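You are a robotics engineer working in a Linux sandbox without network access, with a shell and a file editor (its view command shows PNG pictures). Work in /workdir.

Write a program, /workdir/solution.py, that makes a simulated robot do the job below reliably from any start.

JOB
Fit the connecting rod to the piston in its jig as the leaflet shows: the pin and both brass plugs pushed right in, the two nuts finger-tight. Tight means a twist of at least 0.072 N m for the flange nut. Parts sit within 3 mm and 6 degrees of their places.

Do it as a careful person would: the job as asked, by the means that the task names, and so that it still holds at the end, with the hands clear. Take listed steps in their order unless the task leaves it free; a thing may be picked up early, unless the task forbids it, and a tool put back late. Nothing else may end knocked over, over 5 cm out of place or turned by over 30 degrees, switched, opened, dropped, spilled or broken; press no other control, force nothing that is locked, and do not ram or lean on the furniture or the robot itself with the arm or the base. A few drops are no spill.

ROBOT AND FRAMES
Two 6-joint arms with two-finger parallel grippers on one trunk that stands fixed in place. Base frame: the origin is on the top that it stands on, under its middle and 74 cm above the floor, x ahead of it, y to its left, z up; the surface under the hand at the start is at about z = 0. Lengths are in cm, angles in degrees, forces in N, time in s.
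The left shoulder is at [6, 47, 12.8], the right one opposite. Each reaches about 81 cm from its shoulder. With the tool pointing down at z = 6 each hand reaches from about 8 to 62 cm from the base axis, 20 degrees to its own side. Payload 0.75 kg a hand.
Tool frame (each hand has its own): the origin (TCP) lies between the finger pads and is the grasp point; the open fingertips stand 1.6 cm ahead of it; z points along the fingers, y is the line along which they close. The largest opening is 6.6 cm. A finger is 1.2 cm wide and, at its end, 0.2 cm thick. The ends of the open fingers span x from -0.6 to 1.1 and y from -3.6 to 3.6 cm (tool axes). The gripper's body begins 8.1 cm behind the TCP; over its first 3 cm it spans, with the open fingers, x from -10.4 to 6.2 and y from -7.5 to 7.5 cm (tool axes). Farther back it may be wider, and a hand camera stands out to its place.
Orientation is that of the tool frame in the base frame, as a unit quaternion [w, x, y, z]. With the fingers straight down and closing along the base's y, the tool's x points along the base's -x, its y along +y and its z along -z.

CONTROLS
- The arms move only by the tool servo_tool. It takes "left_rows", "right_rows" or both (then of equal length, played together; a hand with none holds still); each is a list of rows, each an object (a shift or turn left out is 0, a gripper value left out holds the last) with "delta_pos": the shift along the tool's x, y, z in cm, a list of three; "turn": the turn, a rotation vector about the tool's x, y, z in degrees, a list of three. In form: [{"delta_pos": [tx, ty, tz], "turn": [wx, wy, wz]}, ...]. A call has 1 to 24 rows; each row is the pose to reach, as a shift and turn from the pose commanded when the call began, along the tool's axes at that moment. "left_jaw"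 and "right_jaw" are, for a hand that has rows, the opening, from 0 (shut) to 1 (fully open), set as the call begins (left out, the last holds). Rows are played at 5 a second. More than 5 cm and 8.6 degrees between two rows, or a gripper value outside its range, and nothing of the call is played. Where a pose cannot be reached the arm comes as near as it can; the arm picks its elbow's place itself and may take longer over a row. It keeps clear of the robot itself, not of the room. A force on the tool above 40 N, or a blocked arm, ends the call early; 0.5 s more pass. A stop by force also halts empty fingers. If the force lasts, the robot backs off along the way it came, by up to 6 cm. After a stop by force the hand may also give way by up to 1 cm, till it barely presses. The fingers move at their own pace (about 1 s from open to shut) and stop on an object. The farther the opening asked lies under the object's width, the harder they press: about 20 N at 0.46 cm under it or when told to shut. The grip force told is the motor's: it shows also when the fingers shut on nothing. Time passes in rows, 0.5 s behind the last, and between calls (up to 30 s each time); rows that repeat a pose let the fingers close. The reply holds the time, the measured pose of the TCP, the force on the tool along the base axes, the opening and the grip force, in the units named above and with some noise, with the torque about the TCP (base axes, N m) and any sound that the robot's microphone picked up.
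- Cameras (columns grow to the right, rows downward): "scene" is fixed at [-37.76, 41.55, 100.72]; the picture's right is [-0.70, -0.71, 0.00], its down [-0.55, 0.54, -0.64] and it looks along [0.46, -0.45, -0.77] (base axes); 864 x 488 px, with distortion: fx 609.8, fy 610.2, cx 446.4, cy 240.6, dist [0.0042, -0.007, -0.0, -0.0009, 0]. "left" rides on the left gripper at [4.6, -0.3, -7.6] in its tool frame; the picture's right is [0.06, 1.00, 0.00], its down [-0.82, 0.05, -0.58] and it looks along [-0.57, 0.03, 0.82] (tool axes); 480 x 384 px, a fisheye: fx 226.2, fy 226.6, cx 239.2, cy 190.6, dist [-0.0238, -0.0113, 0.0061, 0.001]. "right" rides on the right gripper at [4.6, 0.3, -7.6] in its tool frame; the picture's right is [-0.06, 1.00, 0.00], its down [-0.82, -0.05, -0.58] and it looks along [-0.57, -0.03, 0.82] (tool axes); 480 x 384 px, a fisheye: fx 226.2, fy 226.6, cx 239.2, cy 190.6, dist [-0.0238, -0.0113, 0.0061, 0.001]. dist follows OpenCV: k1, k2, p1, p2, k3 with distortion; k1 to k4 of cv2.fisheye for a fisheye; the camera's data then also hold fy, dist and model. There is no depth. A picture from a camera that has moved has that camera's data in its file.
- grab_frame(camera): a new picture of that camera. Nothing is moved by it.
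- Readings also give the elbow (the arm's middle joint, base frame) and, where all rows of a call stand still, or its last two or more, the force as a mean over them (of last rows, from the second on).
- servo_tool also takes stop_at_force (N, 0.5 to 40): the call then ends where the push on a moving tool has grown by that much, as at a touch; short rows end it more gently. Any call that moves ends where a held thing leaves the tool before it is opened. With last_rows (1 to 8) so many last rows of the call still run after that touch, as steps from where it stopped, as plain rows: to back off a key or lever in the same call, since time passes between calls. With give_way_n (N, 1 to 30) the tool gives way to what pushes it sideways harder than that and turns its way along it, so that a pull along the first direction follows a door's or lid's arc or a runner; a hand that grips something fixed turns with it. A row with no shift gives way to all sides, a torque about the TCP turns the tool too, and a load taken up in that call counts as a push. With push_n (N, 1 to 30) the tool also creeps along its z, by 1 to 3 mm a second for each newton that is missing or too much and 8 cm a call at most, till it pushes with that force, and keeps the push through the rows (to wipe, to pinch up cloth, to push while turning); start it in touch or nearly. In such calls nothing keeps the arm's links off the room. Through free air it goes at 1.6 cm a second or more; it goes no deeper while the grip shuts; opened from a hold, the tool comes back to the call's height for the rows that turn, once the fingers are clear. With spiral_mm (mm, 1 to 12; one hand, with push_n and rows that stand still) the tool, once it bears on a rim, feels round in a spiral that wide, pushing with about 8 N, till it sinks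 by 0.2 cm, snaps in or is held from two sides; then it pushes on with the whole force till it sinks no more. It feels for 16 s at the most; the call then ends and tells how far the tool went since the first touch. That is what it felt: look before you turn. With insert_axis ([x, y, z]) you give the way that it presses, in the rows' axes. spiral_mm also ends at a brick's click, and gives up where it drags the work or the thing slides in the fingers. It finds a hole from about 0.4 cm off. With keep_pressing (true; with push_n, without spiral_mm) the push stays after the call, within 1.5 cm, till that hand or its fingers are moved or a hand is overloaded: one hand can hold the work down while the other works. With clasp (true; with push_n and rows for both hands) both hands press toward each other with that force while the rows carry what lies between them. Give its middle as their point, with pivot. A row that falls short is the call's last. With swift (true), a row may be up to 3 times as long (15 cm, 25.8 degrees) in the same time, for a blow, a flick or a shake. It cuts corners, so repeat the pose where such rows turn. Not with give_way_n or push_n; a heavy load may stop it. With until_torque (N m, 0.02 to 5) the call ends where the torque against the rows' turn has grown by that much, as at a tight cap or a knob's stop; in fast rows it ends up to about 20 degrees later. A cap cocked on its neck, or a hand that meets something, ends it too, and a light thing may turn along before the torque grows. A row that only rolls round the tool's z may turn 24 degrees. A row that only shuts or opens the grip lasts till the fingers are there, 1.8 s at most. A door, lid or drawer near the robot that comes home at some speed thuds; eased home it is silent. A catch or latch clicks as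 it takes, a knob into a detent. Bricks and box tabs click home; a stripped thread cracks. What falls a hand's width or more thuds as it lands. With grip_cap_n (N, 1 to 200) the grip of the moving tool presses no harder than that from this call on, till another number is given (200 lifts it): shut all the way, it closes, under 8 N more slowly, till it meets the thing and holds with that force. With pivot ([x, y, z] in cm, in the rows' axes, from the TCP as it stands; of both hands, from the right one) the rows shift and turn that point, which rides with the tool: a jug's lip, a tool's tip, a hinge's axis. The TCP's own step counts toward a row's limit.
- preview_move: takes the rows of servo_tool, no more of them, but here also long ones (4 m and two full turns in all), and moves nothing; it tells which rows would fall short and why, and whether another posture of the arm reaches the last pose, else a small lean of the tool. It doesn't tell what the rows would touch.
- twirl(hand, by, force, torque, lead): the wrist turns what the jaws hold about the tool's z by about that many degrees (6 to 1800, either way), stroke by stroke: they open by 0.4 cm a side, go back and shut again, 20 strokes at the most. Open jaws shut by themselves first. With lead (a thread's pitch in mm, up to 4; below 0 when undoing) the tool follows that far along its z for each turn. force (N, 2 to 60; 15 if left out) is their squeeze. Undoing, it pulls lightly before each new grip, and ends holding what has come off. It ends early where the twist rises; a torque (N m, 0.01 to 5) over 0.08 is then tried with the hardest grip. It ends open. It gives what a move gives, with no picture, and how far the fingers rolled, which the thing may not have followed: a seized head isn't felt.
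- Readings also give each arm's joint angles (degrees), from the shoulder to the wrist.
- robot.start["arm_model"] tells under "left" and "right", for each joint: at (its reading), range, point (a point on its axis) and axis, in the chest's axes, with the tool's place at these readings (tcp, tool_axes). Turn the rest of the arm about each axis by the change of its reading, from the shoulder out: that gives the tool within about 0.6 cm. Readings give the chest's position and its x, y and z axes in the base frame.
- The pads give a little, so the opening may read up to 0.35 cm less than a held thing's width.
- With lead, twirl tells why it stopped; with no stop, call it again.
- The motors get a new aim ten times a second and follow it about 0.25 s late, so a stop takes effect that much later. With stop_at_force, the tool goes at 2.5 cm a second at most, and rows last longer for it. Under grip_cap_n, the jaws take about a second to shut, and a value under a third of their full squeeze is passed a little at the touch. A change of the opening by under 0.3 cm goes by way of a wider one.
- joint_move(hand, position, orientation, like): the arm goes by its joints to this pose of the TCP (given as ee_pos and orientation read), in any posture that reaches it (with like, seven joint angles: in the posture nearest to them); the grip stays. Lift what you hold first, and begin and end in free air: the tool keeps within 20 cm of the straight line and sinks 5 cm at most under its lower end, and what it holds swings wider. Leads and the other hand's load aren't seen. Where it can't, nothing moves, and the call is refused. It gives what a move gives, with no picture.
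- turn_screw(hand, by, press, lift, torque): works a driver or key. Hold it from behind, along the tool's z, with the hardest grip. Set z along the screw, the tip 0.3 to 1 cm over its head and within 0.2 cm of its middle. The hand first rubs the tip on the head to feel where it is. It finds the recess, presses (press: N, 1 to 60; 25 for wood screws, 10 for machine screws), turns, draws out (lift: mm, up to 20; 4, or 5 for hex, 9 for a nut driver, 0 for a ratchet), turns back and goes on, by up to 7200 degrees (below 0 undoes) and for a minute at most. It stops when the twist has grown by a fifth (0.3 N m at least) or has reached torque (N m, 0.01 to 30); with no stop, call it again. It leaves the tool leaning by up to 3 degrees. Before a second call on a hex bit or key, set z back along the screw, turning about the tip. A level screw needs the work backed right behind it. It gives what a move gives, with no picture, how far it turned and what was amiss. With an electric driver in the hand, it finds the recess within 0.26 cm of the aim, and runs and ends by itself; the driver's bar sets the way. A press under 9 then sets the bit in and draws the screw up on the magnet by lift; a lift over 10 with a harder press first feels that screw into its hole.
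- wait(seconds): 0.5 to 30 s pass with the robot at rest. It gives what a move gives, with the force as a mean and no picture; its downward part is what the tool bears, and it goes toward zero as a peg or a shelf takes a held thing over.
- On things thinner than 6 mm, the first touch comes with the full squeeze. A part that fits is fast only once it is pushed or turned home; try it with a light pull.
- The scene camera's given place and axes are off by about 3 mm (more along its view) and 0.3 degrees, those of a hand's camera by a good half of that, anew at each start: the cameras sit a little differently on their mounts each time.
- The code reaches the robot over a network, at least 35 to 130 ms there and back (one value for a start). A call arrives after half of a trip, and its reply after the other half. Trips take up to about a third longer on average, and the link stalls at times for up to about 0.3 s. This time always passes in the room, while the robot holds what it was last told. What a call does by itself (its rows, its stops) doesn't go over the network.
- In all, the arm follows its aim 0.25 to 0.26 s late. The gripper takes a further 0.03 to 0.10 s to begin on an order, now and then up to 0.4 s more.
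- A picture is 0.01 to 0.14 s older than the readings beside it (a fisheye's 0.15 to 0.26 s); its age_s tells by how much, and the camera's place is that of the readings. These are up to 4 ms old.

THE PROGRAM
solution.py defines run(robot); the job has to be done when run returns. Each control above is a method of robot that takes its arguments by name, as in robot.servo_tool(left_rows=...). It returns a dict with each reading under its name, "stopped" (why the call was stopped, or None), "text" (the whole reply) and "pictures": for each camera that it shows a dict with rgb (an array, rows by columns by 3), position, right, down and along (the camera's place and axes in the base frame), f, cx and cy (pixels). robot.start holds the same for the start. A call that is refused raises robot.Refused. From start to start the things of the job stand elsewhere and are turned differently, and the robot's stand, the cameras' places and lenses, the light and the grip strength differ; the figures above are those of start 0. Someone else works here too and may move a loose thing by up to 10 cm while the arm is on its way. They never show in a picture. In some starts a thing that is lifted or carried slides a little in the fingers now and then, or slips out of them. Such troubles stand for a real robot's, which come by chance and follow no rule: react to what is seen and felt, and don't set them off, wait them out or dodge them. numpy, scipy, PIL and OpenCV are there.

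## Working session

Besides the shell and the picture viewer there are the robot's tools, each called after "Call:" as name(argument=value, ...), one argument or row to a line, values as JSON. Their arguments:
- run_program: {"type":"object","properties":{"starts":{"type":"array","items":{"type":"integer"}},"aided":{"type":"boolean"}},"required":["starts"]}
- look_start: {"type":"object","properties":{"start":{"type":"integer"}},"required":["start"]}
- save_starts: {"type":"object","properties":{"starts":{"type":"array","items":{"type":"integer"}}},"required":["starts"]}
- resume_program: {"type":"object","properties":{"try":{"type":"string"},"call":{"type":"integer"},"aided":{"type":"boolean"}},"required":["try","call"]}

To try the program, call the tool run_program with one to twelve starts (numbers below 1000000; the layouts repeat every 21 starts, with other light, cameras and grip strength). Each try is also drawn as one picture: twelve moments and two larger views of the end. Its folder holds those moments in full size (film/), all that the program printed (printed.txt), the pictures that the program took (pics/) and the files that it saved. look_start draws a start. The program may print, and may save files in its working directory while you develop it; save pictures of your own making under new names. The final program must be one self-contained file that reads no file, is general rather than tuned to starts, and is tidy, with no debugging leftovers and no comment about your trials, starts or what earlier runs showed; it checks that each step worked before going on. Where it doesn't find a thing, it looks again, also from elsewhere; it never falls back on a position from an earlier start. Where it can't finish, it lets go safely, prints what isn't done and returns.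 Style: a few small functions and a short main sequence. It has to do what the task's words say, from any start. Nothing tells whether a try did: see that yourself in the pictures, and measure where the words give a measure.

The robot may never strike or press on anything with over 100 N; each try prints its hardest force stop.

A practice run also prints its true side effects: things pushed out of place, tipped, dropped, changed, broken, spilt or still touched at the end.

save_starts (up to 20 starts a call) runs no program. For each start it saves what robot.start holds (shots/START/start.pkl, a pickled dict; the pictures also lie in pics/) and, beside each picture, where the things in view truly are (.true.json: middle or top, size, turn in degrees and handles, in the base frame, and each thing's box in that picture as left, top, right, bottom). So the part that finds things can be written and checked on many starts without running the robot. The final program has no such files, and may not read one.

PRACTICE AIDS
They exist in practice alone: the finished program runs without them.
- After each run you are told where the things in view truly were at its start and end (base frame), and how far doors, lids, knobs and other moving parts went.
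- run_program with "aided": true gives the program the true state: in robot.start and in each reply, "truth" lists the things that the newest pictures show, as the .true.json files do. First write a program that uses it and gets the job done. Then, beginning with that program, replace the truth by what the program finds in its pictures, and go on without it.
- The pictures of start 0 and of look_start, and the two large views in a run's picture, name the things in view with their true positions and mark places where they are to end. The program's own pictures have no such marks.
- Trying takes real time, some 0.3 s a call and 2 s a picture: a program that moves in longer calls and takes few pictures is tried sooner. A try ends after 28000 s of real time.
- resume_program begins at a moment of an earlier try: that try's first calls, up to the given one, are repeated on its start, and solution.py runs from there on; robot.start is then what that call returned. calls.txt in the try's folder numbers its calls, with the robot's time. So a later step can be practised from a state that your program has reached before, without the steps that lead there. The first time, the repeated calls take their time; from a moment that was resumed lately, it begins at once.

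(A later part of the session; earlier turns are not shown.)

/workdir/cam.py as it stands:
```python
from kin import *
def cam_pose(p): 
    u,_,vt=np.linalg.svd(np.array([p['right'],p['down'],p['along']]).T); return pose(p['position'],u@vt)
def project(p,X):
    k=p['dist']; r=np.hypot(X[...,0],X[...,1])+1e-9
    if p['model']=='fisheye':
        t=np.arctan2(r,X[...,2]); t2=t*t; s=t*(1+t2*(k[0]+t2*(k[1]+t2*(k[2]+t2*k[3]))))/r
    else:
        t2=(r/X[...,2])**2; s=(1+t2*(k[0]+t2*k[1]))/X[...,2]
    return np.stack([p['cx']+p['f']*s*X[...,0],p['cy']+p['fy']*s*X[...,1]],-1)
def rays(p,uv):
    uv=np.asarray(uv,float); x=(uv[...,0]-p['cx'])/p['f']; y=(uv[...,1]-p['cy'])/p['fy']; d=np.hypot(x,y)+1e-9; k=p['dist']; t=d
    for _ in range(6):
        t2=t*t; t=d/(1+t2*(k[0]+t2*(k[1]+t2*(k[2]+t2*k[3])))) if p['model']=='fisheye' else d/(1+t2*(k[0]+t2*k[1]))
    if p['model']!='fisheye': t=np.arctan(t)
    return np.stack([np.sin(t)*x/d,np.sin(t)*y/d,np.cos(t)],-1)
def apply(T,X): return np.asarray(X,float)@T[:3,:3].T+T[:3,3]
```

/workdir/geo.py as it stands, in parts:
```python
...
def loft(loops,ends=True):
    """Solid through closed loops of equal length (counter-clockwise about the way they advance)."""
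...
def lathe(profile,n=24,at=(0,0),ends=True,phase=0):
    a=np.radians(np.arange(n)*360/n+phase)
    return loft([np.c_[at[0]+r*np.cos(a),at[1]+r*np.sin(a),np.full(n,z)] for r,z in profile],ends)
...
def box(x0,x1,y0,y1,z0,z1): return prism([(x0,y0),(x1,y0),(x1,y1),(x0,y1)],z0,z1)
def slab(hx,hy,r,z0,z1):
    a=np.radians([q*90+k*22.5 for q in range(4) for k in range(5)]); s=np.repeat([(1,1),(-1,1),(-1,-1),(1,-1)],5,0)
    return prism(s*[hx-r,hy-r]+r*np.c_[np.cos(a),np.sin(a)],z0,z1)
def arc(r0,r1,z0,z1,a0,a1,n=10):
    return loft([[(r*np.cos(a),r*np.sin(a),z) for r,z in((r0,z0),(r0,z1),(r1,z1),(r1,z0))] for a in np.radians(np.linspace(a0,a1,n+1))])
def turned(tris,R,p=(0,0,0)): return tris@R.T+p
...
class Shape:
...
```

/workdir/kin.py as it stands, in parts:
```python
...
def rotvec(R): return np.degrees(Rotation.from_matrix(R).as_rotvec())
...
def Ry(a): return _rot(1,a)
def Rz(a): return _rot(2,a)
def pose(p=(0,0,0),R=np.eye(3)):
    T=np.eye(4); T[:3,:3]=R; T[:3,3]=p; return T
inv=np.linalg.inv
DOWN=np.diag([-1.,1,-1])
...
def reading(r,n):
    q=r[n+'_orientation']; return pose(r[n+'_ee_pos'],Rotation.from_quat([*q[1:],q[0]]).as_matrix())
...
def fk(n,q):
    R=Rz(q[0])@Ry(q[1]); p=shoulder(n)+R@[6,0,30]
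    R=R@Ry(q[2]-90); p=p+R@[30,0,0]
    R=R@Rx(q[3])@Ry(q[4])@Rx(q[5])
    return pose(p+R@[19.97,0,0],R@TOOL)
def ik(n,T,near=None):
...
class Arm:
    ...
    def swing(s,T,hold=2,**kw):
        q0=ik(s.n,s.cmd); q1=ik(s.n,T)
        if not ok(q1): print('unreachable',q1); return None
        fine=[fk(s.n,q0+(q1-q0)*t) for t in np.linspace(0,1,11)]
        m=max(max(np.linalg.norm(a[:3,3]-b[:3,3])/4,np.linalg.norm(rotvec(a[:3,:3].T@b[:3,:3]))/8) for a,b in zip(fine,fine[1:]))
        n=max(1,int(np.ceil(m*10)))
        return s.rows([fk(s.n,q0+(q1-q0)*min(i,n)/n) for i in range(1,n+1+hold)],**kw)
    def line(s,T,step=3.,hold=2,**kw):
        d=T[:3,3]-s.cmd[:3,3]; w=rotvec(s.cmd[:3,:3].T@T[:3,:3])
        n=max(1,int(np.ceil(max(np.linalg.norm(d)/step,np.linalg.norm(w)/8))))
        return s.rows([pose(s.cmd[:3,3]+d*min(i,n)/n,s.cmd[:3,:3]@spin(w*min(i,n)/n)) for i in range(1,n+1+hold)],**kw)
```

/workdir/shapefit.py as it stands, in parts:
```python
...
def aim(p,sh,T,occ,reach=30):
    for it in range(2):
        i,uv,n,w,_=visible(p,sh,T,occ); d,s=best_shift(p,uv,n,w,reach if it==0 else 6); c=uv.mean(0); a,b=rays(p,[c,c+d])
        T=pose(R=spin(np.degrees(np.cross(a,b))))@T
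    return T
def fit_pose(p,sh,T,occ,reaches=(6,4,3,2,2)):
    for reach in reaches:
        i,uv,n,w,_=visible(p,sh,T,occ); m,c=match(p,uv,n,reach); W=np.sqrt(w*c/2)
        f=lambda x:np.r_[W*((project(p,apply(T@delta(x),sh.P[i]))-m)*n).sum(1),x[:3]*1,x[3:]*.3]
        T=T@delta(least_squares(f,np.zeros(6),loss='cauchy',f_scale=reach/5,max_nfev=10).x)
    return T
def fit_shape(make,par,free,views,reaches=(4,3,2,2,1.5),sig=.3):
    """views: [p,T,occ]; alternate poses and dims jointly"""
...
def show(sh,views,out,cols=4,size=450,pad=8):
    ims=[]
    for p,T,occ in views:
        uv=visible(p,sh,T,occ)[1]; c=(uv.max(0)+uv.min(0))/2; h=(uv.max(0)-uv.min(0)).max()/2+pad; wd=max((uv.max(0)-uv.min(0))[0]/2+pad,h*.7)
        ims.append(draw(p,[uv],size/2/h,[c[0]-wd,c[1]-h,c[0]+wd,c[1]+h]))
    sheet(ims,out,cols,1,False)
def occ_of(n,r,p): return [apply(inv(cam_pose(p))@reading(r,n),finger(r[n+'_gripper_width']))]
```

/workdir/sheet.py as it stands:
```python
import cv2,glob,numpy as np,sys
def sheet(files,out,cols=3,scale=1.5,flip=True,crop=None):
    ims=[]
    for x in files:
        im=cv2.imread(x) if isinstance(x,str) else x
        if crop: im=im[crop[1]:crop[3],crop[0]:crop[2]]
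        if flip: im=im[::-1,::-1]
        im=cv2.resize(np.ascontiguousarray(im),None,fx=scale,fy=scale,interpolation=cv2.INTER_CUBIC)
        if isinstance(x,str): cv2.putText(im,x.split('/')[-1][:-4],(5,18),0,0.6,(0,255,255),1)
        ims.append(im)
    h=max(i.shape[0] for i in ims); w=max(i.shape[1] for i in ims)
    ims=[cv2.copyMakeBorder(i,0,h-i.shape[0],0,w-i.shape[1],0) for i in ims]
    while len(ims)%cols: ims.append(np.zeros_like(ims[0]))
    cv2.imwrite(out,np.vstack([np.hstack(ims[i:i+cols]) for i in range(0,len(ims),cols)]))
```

View /workdir/tmp/a.png

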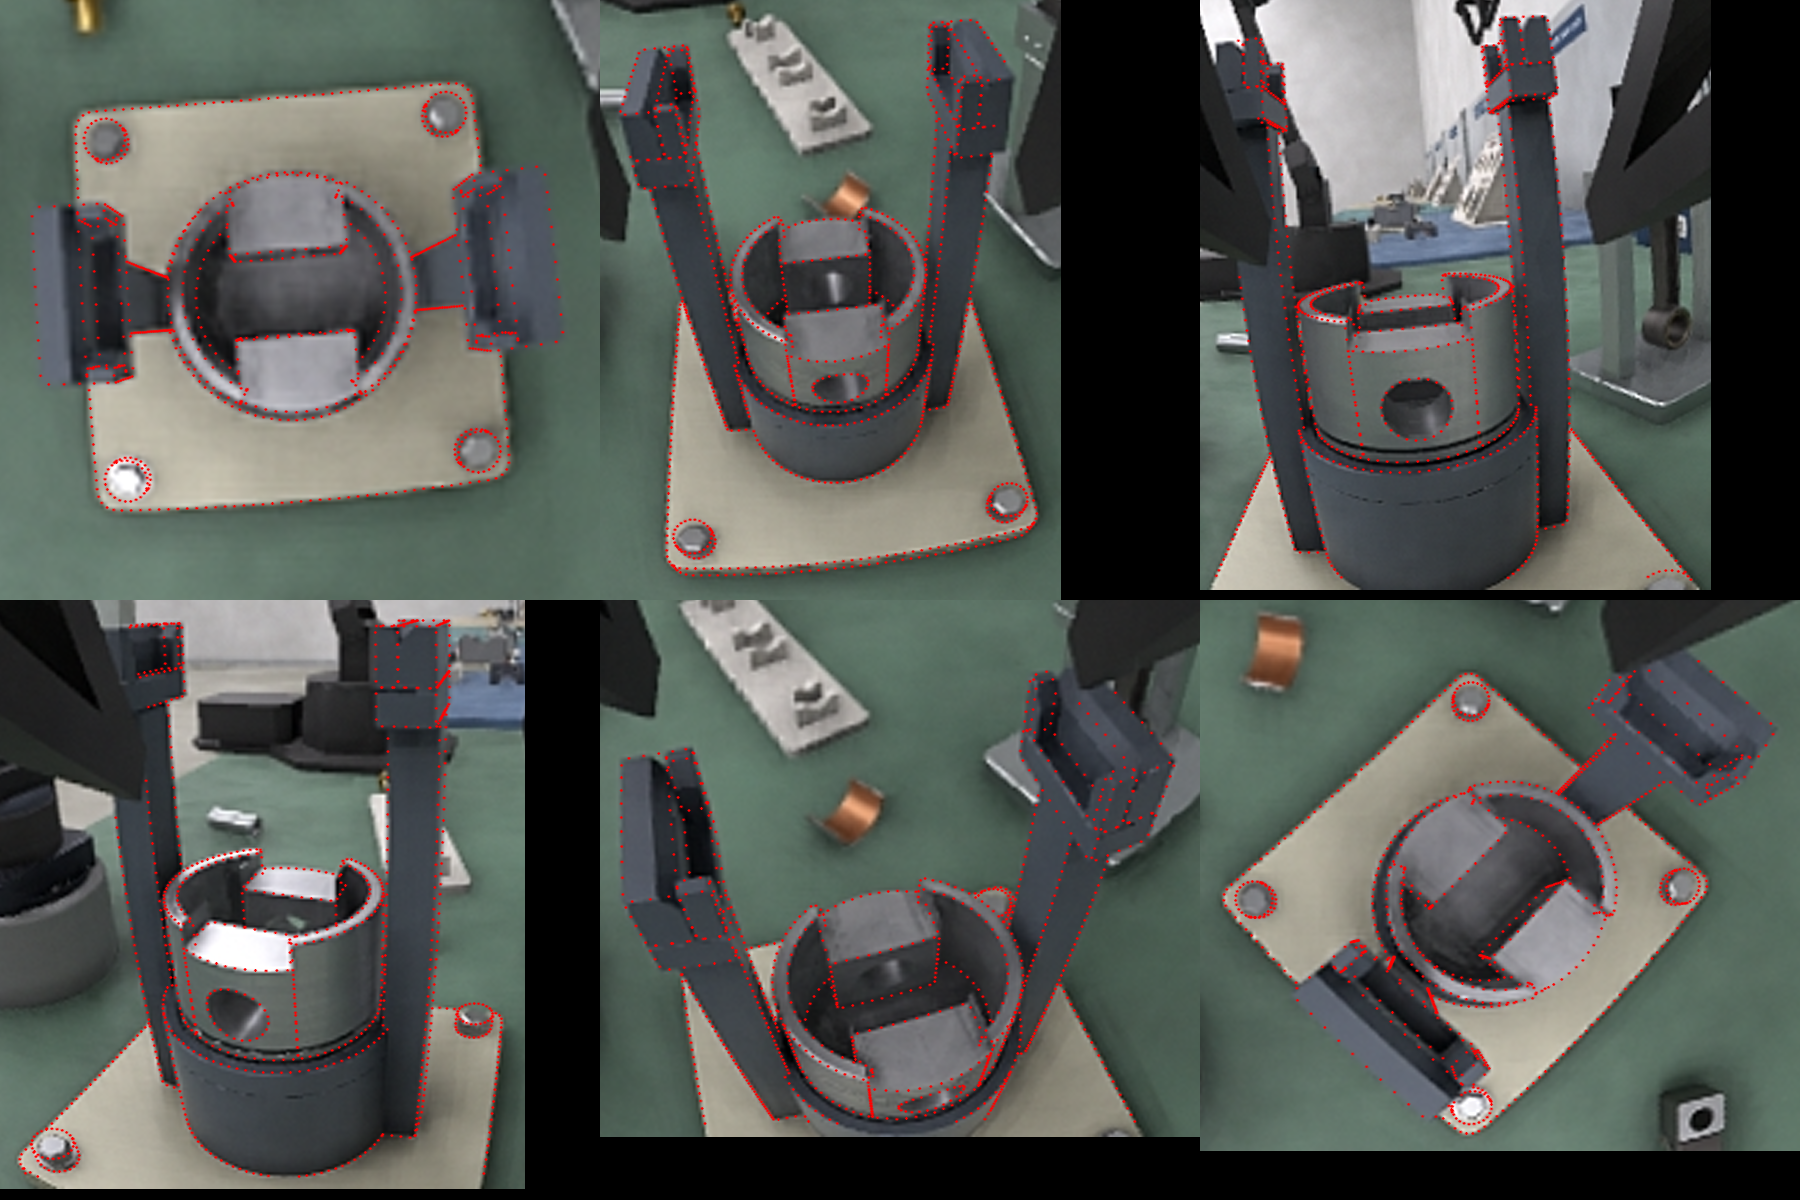

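```bash
cd /workdir; cat > fit_parts.py <<'EOF'
from shapefit import *
from types import SimpleNamespace as NS
import sys
Z2X=Ry(90)
def saddle(hx,ys,lo,hi): return loft([[(-hx,y,a),(-hx,y,b),(hx,y,b),(hx,y,a)] for y,a,b in zip(ys,lo,hi)])
def rod(d,like):
    q=NS(**d); a=np.radians(np.linspace(180,0,13)); ys=q.R*np.cos(a); zs=-q.R*np.sin(a)
    big=saddle(q.t,[-q.w,*ys,q.w],np.full(15,-q.e),[0,*zs,0])
    shank=loft([[(x,y,z),(-x,y,z),(-x,-y,z),(x,-y,z)] for x,y,z in[(q.st,q.s0,-q.L+1.),(q.st,q.s1,-q.zs),(q.st,q.s2,-q.e)]])
    eye=turned(lathe([(q.bi,-q.et),(q.er,-q.et),(q.er,q.et),(q.bi,q.et),(q.bi,-q.et)],24,ends=False),Z2X,(0,0,-q.L))
    studs=[lathe([(q.sr,0),(q.sr,q.sh)],16,(0,s*q.sy)) for s in(1,-1)]
    z=-q.L-3
    half=[box(-q.px,q.px,q.py0,q.py1,z+q.ph,z+10.1),box(-1.5,1.5,3.07,4.3,z+10.1,z+12.1)]
    return Shape([big,shank,eye,*studs,slab(4.5,4.8,q.cr,z,z+q.ph),*half,*[turned(h,Rz(180)) for h in half]],(),.25,like)
def cap(d,like):
    q=NS(**d); a=np.radians(np.linspace(180,0,13)); ys=q.R*np.cos(a); zs=q.R*np.sin(a)
    ys=np.r_[-q.e0,ys,q.e0]; arch=saddle(q.t,ys,np.r_[0,zs,0],q.top-q.k*ys**2)
    ear=box(-q.te,q.te,q.e0,q.w,0,q.h); a=np.radians(np.arange(17)*22.5)
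    holes=[np.c_[q.hr*np.cos(a),s*q.sy+q.hr*np.sin(a),0*a+q.h+.01,0*a,0*a,0*a+1] for s in(1,-1)]
    return Shape([arch,ear,turned(ear,Rz(180))],holes,.2,like)
def mandrel(d,like):
    q=NS(**d); return Shape([turned(lathe([(q.R,-q.l),(q.R,-q.i),(q.r,-q.i),(q.r,q.i),(q.R,q.i),(q.R,q.l)],32),Z2X)],(),.2,like)
def nut(d,like):
    q=NS(**d); a=np.radians(np.arange(17)*22.5)
    return Shape([lathe([(q.R,0),(q.R,q.f)],24),lathe([(q.r,q.f),(q.r,q.h)],6,phase=q.ph*50)],[np.c_[q.hr*np.cos(a),q.hr*np.sin(a),0*a+q.h+.01,0*a,0*a,0*a+1]],.15,like)
def plug(d,like):
    q=NS(**d); return Shape([turned(lathe([(q.R-q.c,-1),(q.R,-1+q.c),(q.R,q.h),(q.r,q.h),(q.r,q.l)],24),Z2X)],(),.15,like)
def shell(d,like):
    q=NS(**d); return Shape([turned(arc(q.r,q.R,-q.t,q.t,-q.a*90,q.a*90,14),Z2X)],(),.15,like)
o=pickle.load(open('runs/008_start0/out.pkl','rb'))
def go(make,par,fixed,ks,W,reach=25,err=None):
    views=[]; sh=make(par,None)
    for k in ks:
        n,r,g,_=o[k]; p=g['pictures'][n]; T=inv(cam_pose(p))@W; occ=occ_of(n,r,p)
        T=fit_pose(p,sh,aim(p,sh,T,occ,reach),occ); views.append([p,T,occ])
    for _ in range(2): fit_shape(make,par,[k for k in par if k not in fixed],views,(4,3,2,2),.15)
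    return make(par,None),views
if __name__=='__main__':
    sh,v=go(rod,dict(R=1.55,t=.95,w=3.5,e=2.1,st=.45,s0=.55,s1=.8,s2=1.3,zs=3.2,L=10,bi=.82,et=.95,er=1.2,sr=.36,sh=3.3,sy=2.5,px=.7,py0=3.15,py1=4.3,ph=1.,cr=.6),['w'],[16,17,18,19,20,21,22,23,24,25,26],pose([30.3,6.05,13],Rz(-74)))
    show(sh,[v[i] for i in(0,2,3,5,8,10)],'tmp/a.png',6,480)
    out=[]
    for a in [(cap,dict(R=1.42,e0=1.75,t=.9,te=.95,top=2.2,k=.17,w=3.5,h=2.,hr=.43,sy=2.6),['w'],[1,2,3,4,5,6],pose([14.6,-19.7,0],Rz(-18))@pose()),
        (mandrel,dict(R=1.7,l=1.4,i=1.05,r=1.4),['R'],[7,10],pose([17,-35,1.7],Rz(-5))),
        (nut,dict(R=.8,f=.15,r=.72,h=1.05,hr=.4,ph=0.),[],[11,12,13,14,15],pose([2.6,-17.8,0],Rz(155))),
        (plug,dict(R=.8,c=.1,h=-.15,r=.42,l=1.),['R'],[30,31,32],pose([10.3,5.4,.7],Rz(82+180)@Ry(20))),
        (shell,dict(R=1.55,r=1.4,t=.95,a=1.),['R'],[33,34,35],pose([17.4,7.5,1.55],Rz(124)))]:
        if a[0]==cap: a=a[:4]+(pose([13.5,-19.4,0],Rz(-42)),)
        sh,v=go(*a,reach=30); show(sh,v[:3],f'tmp/{a[0].__name__}.png',3,300); out.append(cv2.imread(f'tmp/{a[0].__name__}.png'))
    sheet(out,'tmp/b.png',2,1,False)
EOF
time python3 fit_parts.py
```

```text
med res 0.2749614047426964 {'R': 1.57, 't': 0.94, 'e': 2.15, 'st': 0.45, 's0': 0.57, 's1': 0.74, 's2': 1.41, 'zs': 3.66, 'L': 10.0, 'bi': 0.81, 'et': 0.83, 'er': 1.23, 'sr': 0.35, 'sh': 3.28, 'sy': 2.55, 'px': 0.67, 'py0': 3.15, 'py1': 4.3, 'ph': 1.13, 'cr': 0.65}
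med res 0.23316014342851277 {'R': 1.57, 't': 0.94, 'e': 2.14, 'st': 0.45, 's0': 0.57, 's1': 0.73, 's2': 1.35, 'zs': 3.73, 'L': 10.0, 'bi': 0.81, 'et': 0.83, 'er': 1.23, 'sr': 0.35, 'sh': 3.29, 'sy': 2.55, 'px': 0.68, 'py0': 3.15, 'py1': 4.3, 'ph': 1.12, 'cr': 0.66}
med res 0.32048366385110194 {'R': 1.47, 'e0': 1.82, 't': 0.85, 'te': 0.92, 'top': 2.28, 'k': 0.09, 'h': 2.23, 'hr': 0.49, 'sy': 2.57}
med res 0.3241063671947685 {'R': 1.46, 'e0': 1.82, 't': 0.85, 'te': 0.92, 'top': 2.27, 'k': 0.09, 'h': 2.23, 'hr': 0.5, 'sy': 2.57}
med res 0.26019730867514246 {'l': 1.43, 'i': 1.14, 'r': 1.4}
med res 0.27669420805028555 {'l': 1.43, 'i': 1.15, 'r': 1.41}
med res 0.2962543086602486 {'R': 0.84, 'f': 0.01, 'r': 0.74, 'h': 0.89, 'hr': 0.43, 'ph': 0.05}
med res 0.2849371042213684 {'R': 0.84, 'f': 0.01, 'r': 0.74, 'h': 0.88, 'hr': 0.43, 'ph': 0.06}
med res 0.21268287553740098 {'c': 0.0, 'h': -0.17, 'r': 0.44, 'l': 0.88}
med res 0.20823291425640608 {'c': 0.0, 'h': -0.17, 'r': 0.44, 'l': 0.87}
med res 0.17045607563487636 {'r': 1.54, 't': 1.0, 'a': 0.94}
med res 0.16878859460609197 {'r': 1.55, 't': 0.98, 'a': 0.92}
real	0m10.963s
user	0m14.453s
sys	0m1.275s
```

View /workdir/tmp/a.png

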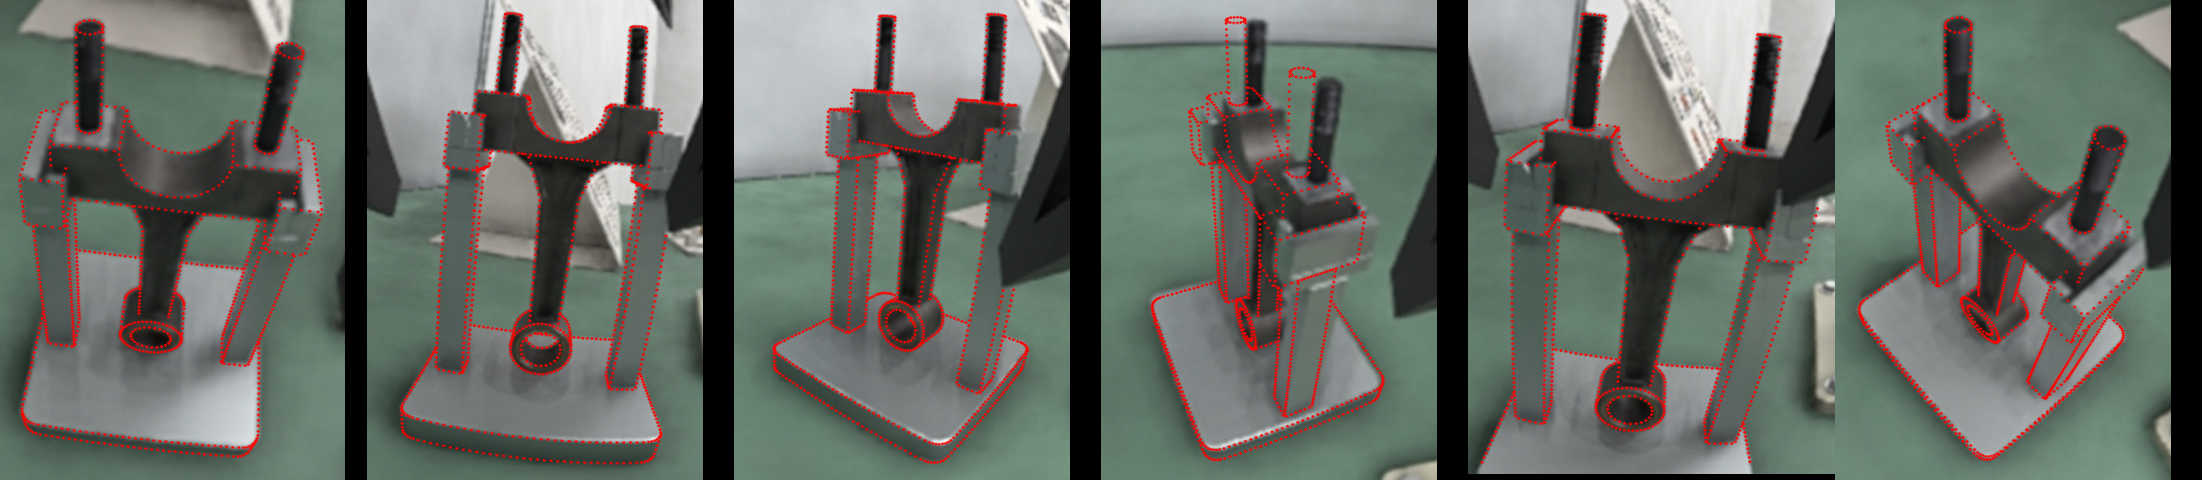

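View /workdir/tmp/b.png

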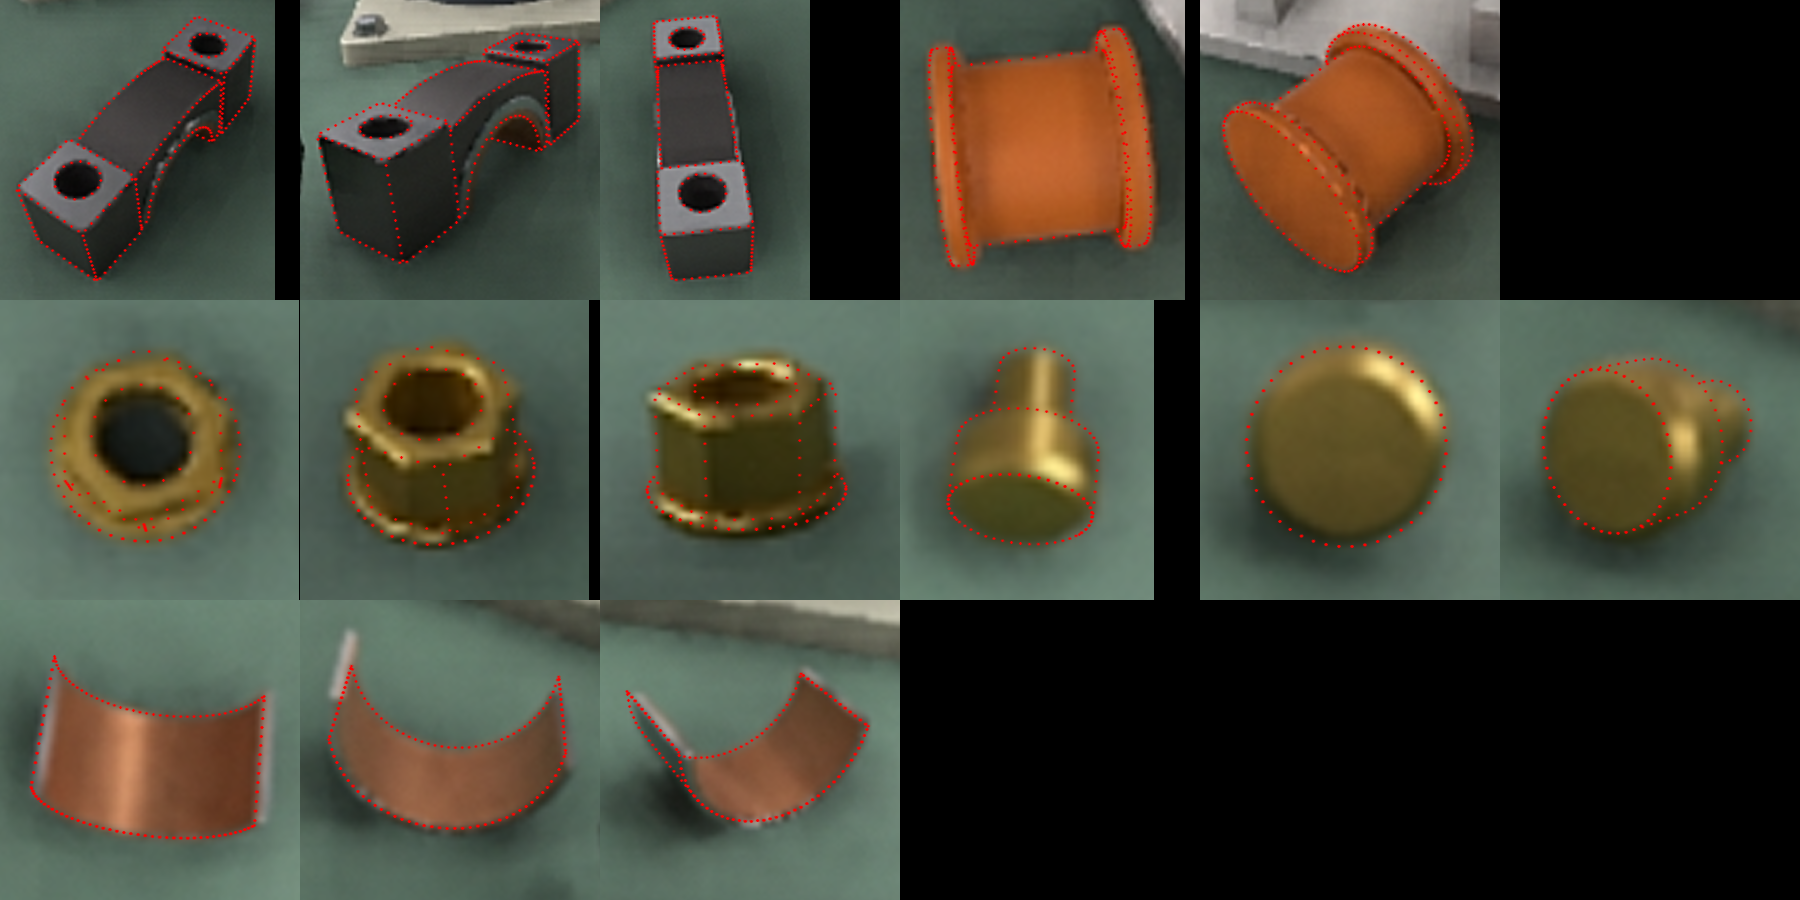

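```bash
cd /workdir
cat > solution.py <<'EOF'
import sys; sys.path.insert(0,'/workdir')
from kin import *
import pickle
CAM=np.array([4.6,0,-7.6]); 
def view(T,az,el,dist,off=17):
    R=Rz(az)@Ry(-(90-el)+off)@DOWN; d=Rz(az)@np.array([np.cos(np.radians(el)),0,-np.sin(np.radians(el))])
    return pose(np.array(T)-d*dist-R@CAM,R)
def run(robot):
    out=[]; rng=np.random.default_rng(1)
    L=Arm(robot,'left'); a=Arm(robot,'right')
    def shot(a,tag):
        r=a.last; g=robot.grab_frame(camera=a.n); out.append((a.n,r,g,a.cmd,tag))
    L.swing(pose([25,35,30],Rz(-30)@DOWN))
    a.swing(pose([20,-20,30],Rz(60)@DOWN))
    T=[16,0,9]
    for az,el,dist in [(90,80,26),(90,50,30),(60,60,26),(130,60,26),(170,65,26),(120,40,32),(90,35,24),(70,45,38),(20,55,33),(90,60,22)]:
        if a.swing(view(T,az,el,dist,25)) is not None: shot(a,'view')
    base=a.cmd
    q=ik('right',base)
    for j in range(6):
        for s in (1,-1):
            a.swing(fk('right',q+np.eye(6)[j]*s*(3 if j<3 else 6)),hold=0); a.swing(base); shot(a,f'back{j}{s}')
    for j in range(6):
        for d in [.2,.4,.6,.8,1.2,1.6,2.4,3.2,2.4,1.6,1.2,.8,.4,0,-.4,-.8,0]:
            a.swing(fk('right',q+np.eye(6)[j]*d),hold=1); out.append((a.n,a.last,None,a.cmd,f'step{j}'))
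    for jaw in (.6,.3,0.):
        a.line(base,hold=6,jaw=jaw); shot(a,'jaw')
    pickle.dump(out,open('out.pkl','wb'))
EOF
python3 -c "
from sheet import *
import pickle
from cam import *
ims=[]
for s in [0,1,3,5,7,9,10,12]:
    d=pickle.load(open(f'shots/{s}/start.pkl','rb')); p=d['pictures']['right']
    c=inv(reading(d,'right'))@cam_pose(p); print(s,c[:3,3].round(2),rotvec(c[:3,:3]).round(2),d['right_gripper_width'])
    ims.append(p['rgb'][130:190,140:340,::-1])
sheet(ims,'tmp/a.png',2,3.5,False)
"
```

```text
0 [ 4.76  0.18 -7.62] [-26.86 -28.58  90.24] 6.6
1 [ 4.6   0.19 -7.61] [-26.97 -28.43  90.25] 6.59
3 [ 4.56  0.33 -7.6 ] [-26.91 -28.61  90.27] 6.58
5 [ 4.7   0.37 -7.6 ] [-26.86 -28.57  90.31] 6.59
7 [ 4.52  0.22 -7.6 ] [-26.88 -28.43  90.31] 6.59
9 [ 4.73  0.13 -7.65] [-26.88 -28.48  90.14] 6.59
10 [ 4.51  0.34 -7.62] [-26.78 -28.46  90.24] 6.6
12 [ 4.75  0.26 -7.65] [-26.84 -28.39  90.26] 6.6
```

Call:
run_program(
  starts=[3,5,9],
)

```text
start 3: the program ran to its end; ended at 156 s after 164 calls; force stops 0; side effects: none; picture: runs/009_start3/film.png
truly, at the start (base frame, cm): connecting rod middle [22.9, 19.1, 9.0], turned -51.0 degrees; gudgeon pin middle [5.6, 24.6, 0.8], turned -88.0 degrees; pin plug middle [1.5, 17.6, 0.7], turned 107.0 degrees; pin plug middle [3.5, 34.0, 0.7], turned -147.0 degrees; rod shell middle [21.3, -11.7, 0.8], turned 52.0 degrees; setting mandrel middle [0.6, -18.4, 1.7], turned -157.0 degrees; rod cap middle [32.3, -6.1, 1.1], turned 177.0 degrees; flange nut middle [9.9, -19.2, 0.5], turned -29.0 degrees; flange nut middle [1.5, -25.2, 0.5], turned 124.0 degrees; rod holder middle [22.9, 19.1, 6.1], turned -51.0 degrees; leaflet middle [51.2, -21.1, 13.3], turned -98.0 degrees; piston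 middle [16.0, 0.0, 7.1], turned -90.0 degrees; mandrel holder middle [21.0, -24.0, 1.1], turned -90.0 degrees; pin holder middle [9.6, 24.7, 1.1], turned -87.0 degrees; nut holder middle [9.0, -29.0, 0.9], turned -90.0 degrees
truly, at the end (base frame, cm): connecting rod middle [22.9, 19.1, 9.0], turned -51.0 degrees; gudgeon pin middle [5.6, 24.6, 0.8], turned -88.0 degrees; pin plug middle [1.5, 17.6, 0.7], turned 107.0 degrees; pin plug middle [3.5, 34.0, 0.7], turned -147.0 degrees; rod shell middle [21.3, -11.7, 0.8], turned 52.0 degrees; setting mandrel middle [0.6, -18.4, 1.7], turned -157.0 degrees; rod cap middle [32.3, -6.1, 1.1], turned 177.0 degrees; flange nut middle [9.9, -19.2, 0.5], turned -29.0 degrees; flange nut middle [1.5, -25.2, 0.5], turned 124.0 degrees; piston middle [16.0, 0.0, 7.1], turned -90.0 degrees; mandrel holder middle [21.0, -24.0, 1.1], turned -90.0 degrees; rod holder middle [22.9, 19.1, 6.1], turned -51.0 degrees; nut holder middle [9.0, -29.0, 0.9], turned -90.0 degrees; pin holder middle [9.6, 24.7, 1.1], turned -87.0 degrees; leaflet middle [51.2, -21.1, 13.3], turned -98.0 degrees
unreachable None

start 5: the program ran to its end; ended at 154 s after 164 calls; force stops 0; side effects: none; picture: runs/009_start5/film.png
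truly, at the start (base frame, cm): connecting rod middle [33.5, 15.4, 9.0], turned -98.0 degrees; gudgeon pin middle [3.1, 25.1, 0.8], turned -36.0 degrees; pin plug middle [12.2, 10.9, 0.7], turned 37.0 degrees; pin plug middle [18.3, 35.6, 1.0], turned -11.0 degrees; rod shell middle [15.8, -19.7, 0.8], turned -90.0 degrees; setting mandrel middle [9.8, -12.7, 1.7], turned 122.0 degrees; rod cap middle [32.1, 4.1, 1.1], turned -34.0 degrees; flange nut middle [-0.5, -25.6, 0.5], turned -112.0 degrees; flange nut middle [3.5, -26.5, 0.5], turned 61.0 degrees; rod holder middle [33.5, 15.4, 6.1], turned -98.0 degrees; leaflet middle [51.5, -17.0, 13.3], turned -94.0 degrees; mandrel holder middle [21.0, -24.0, 1.1], turned -90.0 degrees; piston middle [16.0, 0.0, 7.1], turned -90.0 degrees; nut holder middle [9.0, -29.0, 0.9], turned -90.0 degrees; pin holder middle [15.2, 30.4, 1.1], turned -74.0 degrees
truly, at the end (base frame, cm): connecting rod middle [33.5, 15.4, 9.0], turned -98.0 degrees; gudgeon pin middle [3.1, 25.1, 0.8], turned -36.0 degrees; pin plug middle [12.2, 10.9, 0.7], turned 37.0 degrees; pin plug middle [18.3, 35.6, 1.0], turned -11.0 degrees; rod shell middle [15.8, -19.7, 0.8], turned -90.0 degrees; setting mandrel middle [9.8, -12.7, 1.7], turned 122.0 degrees; rod cap middle [32.1, 4.1, 1.1], turned -34.0 degrees; flange nut middle [-0.5, -25.6, 0.5], turned -112.0 degrees; flange nut middle [3.5, -26.5, 0.5], turned 61.0 degrees; piston middle [16.0, 0.0, 7.1], turned -90.0 degrees; mandrel holder middle [21.0, -24.0, 1.1], turned -90.0 degrees; pin holder middle [15.2, 30.4, 1.1], turned -74.0 degrees; nut holder middle [9.0, -29.0, 0.9], turned -90.0 degrees; rod holder middle [33.5, 15.4, 6.1], turned -98.0 degrees; leaflet middle [51.5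, -17.0, 13.3], turned -94.0 degrees
unreachable None

start 9: the program ran to its end; ended at 172 s after 164 calls; force stops 0; side effects: none; picture: runs/009_start9/film.png
truly, at the start (base frame, cm): connecting rod middle [34.3, 15.5, 9.0], turned -84.0 degrees; gudgeon pin middle [-0.1, 26.3, 0.8], turned 57.0 degrees; pin plug middle [4.4, 19.7, 0.7], turned -175.0 degrees; pin plug middle [15.5, 35.8, 0.7], turned 19.0 degrees; rod shell middle [23.0, 12.1, 0.8], turned -3.0 degrees; setting mandrel middle [27.4, -31.1, 1.7], turned 60.0 degrees; rod cap middle [33.4, 3.4, 1.1], turned -176.0 degrees; flange nut middle [5.6, -19.4, 0.5], turned -69.0 degrees; flange nut middle [1.1, -27.4, 0.5], turned 114.0 degrees; piston middle [16.0, 0.0, 7.1], turned -90.0 degrees; rod holder middle [34.3, 15.5, 6.1], turned -84.0 degrees; leaflet middle [45.2, -24.9, 13.3], turned -79.0 degrees; mandrel holder middle [21.0, -24.0, 1.1], turned -90.0 degrees; pin holder middle [13.2, 26.0, 1.1], turned -118.0 degrees; blue bench bin middle [59.0, 47.0, 3.8], turned -87.0 degrees; nut holder middle [9.0, -29.0, 0.9], turned -90.0 degrees
truly, at the end (base frame, cm): connecting rod middle [34.3, 15.5, 9.0], turned -84.0 degrees; gudgeon pin middle [-0.1, 26.3, 0.8], turned 57.0 degrees; pin plug middle [4.4, 19.7, 0.7], turned -175.0 degrees; pin plug middle [15.5, 35.8, 0.7], turned 19.0 degrees; rod shell middle [23.0, 12.1, 0.8], turned -3.0 degrees; setting mandrel middle [27.4, -31.1, 1.7], turned 60.0 degrees; rod cap middle [33.4, 3.4, 1.1], turned -176.0 degrees; flange nut middle [5.6, -19.4, 0.5], turned -69.0 degrees; flange nut middle [1.1, -27.4, 0.5], turned 114.0 degrees; piston middle [16.0, 0.0, 7.1], turned -90.0 degrees; mandrel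 holder middle [21.0, -24.0, 1.1], turned -90.0 degrees; nut holder middle [9.0, -29.0, 0.9], turned -90.0 degrees; pin holder middle [13.2, 26.0, 1.1], turned -118.0 degrees; rod holder middle [34.3, 15.5, 6.1], turned -84.0 degrees; leaflet middle [45.2, -24.9, 13.3], turned -79.0 degrees
unreachable None
```

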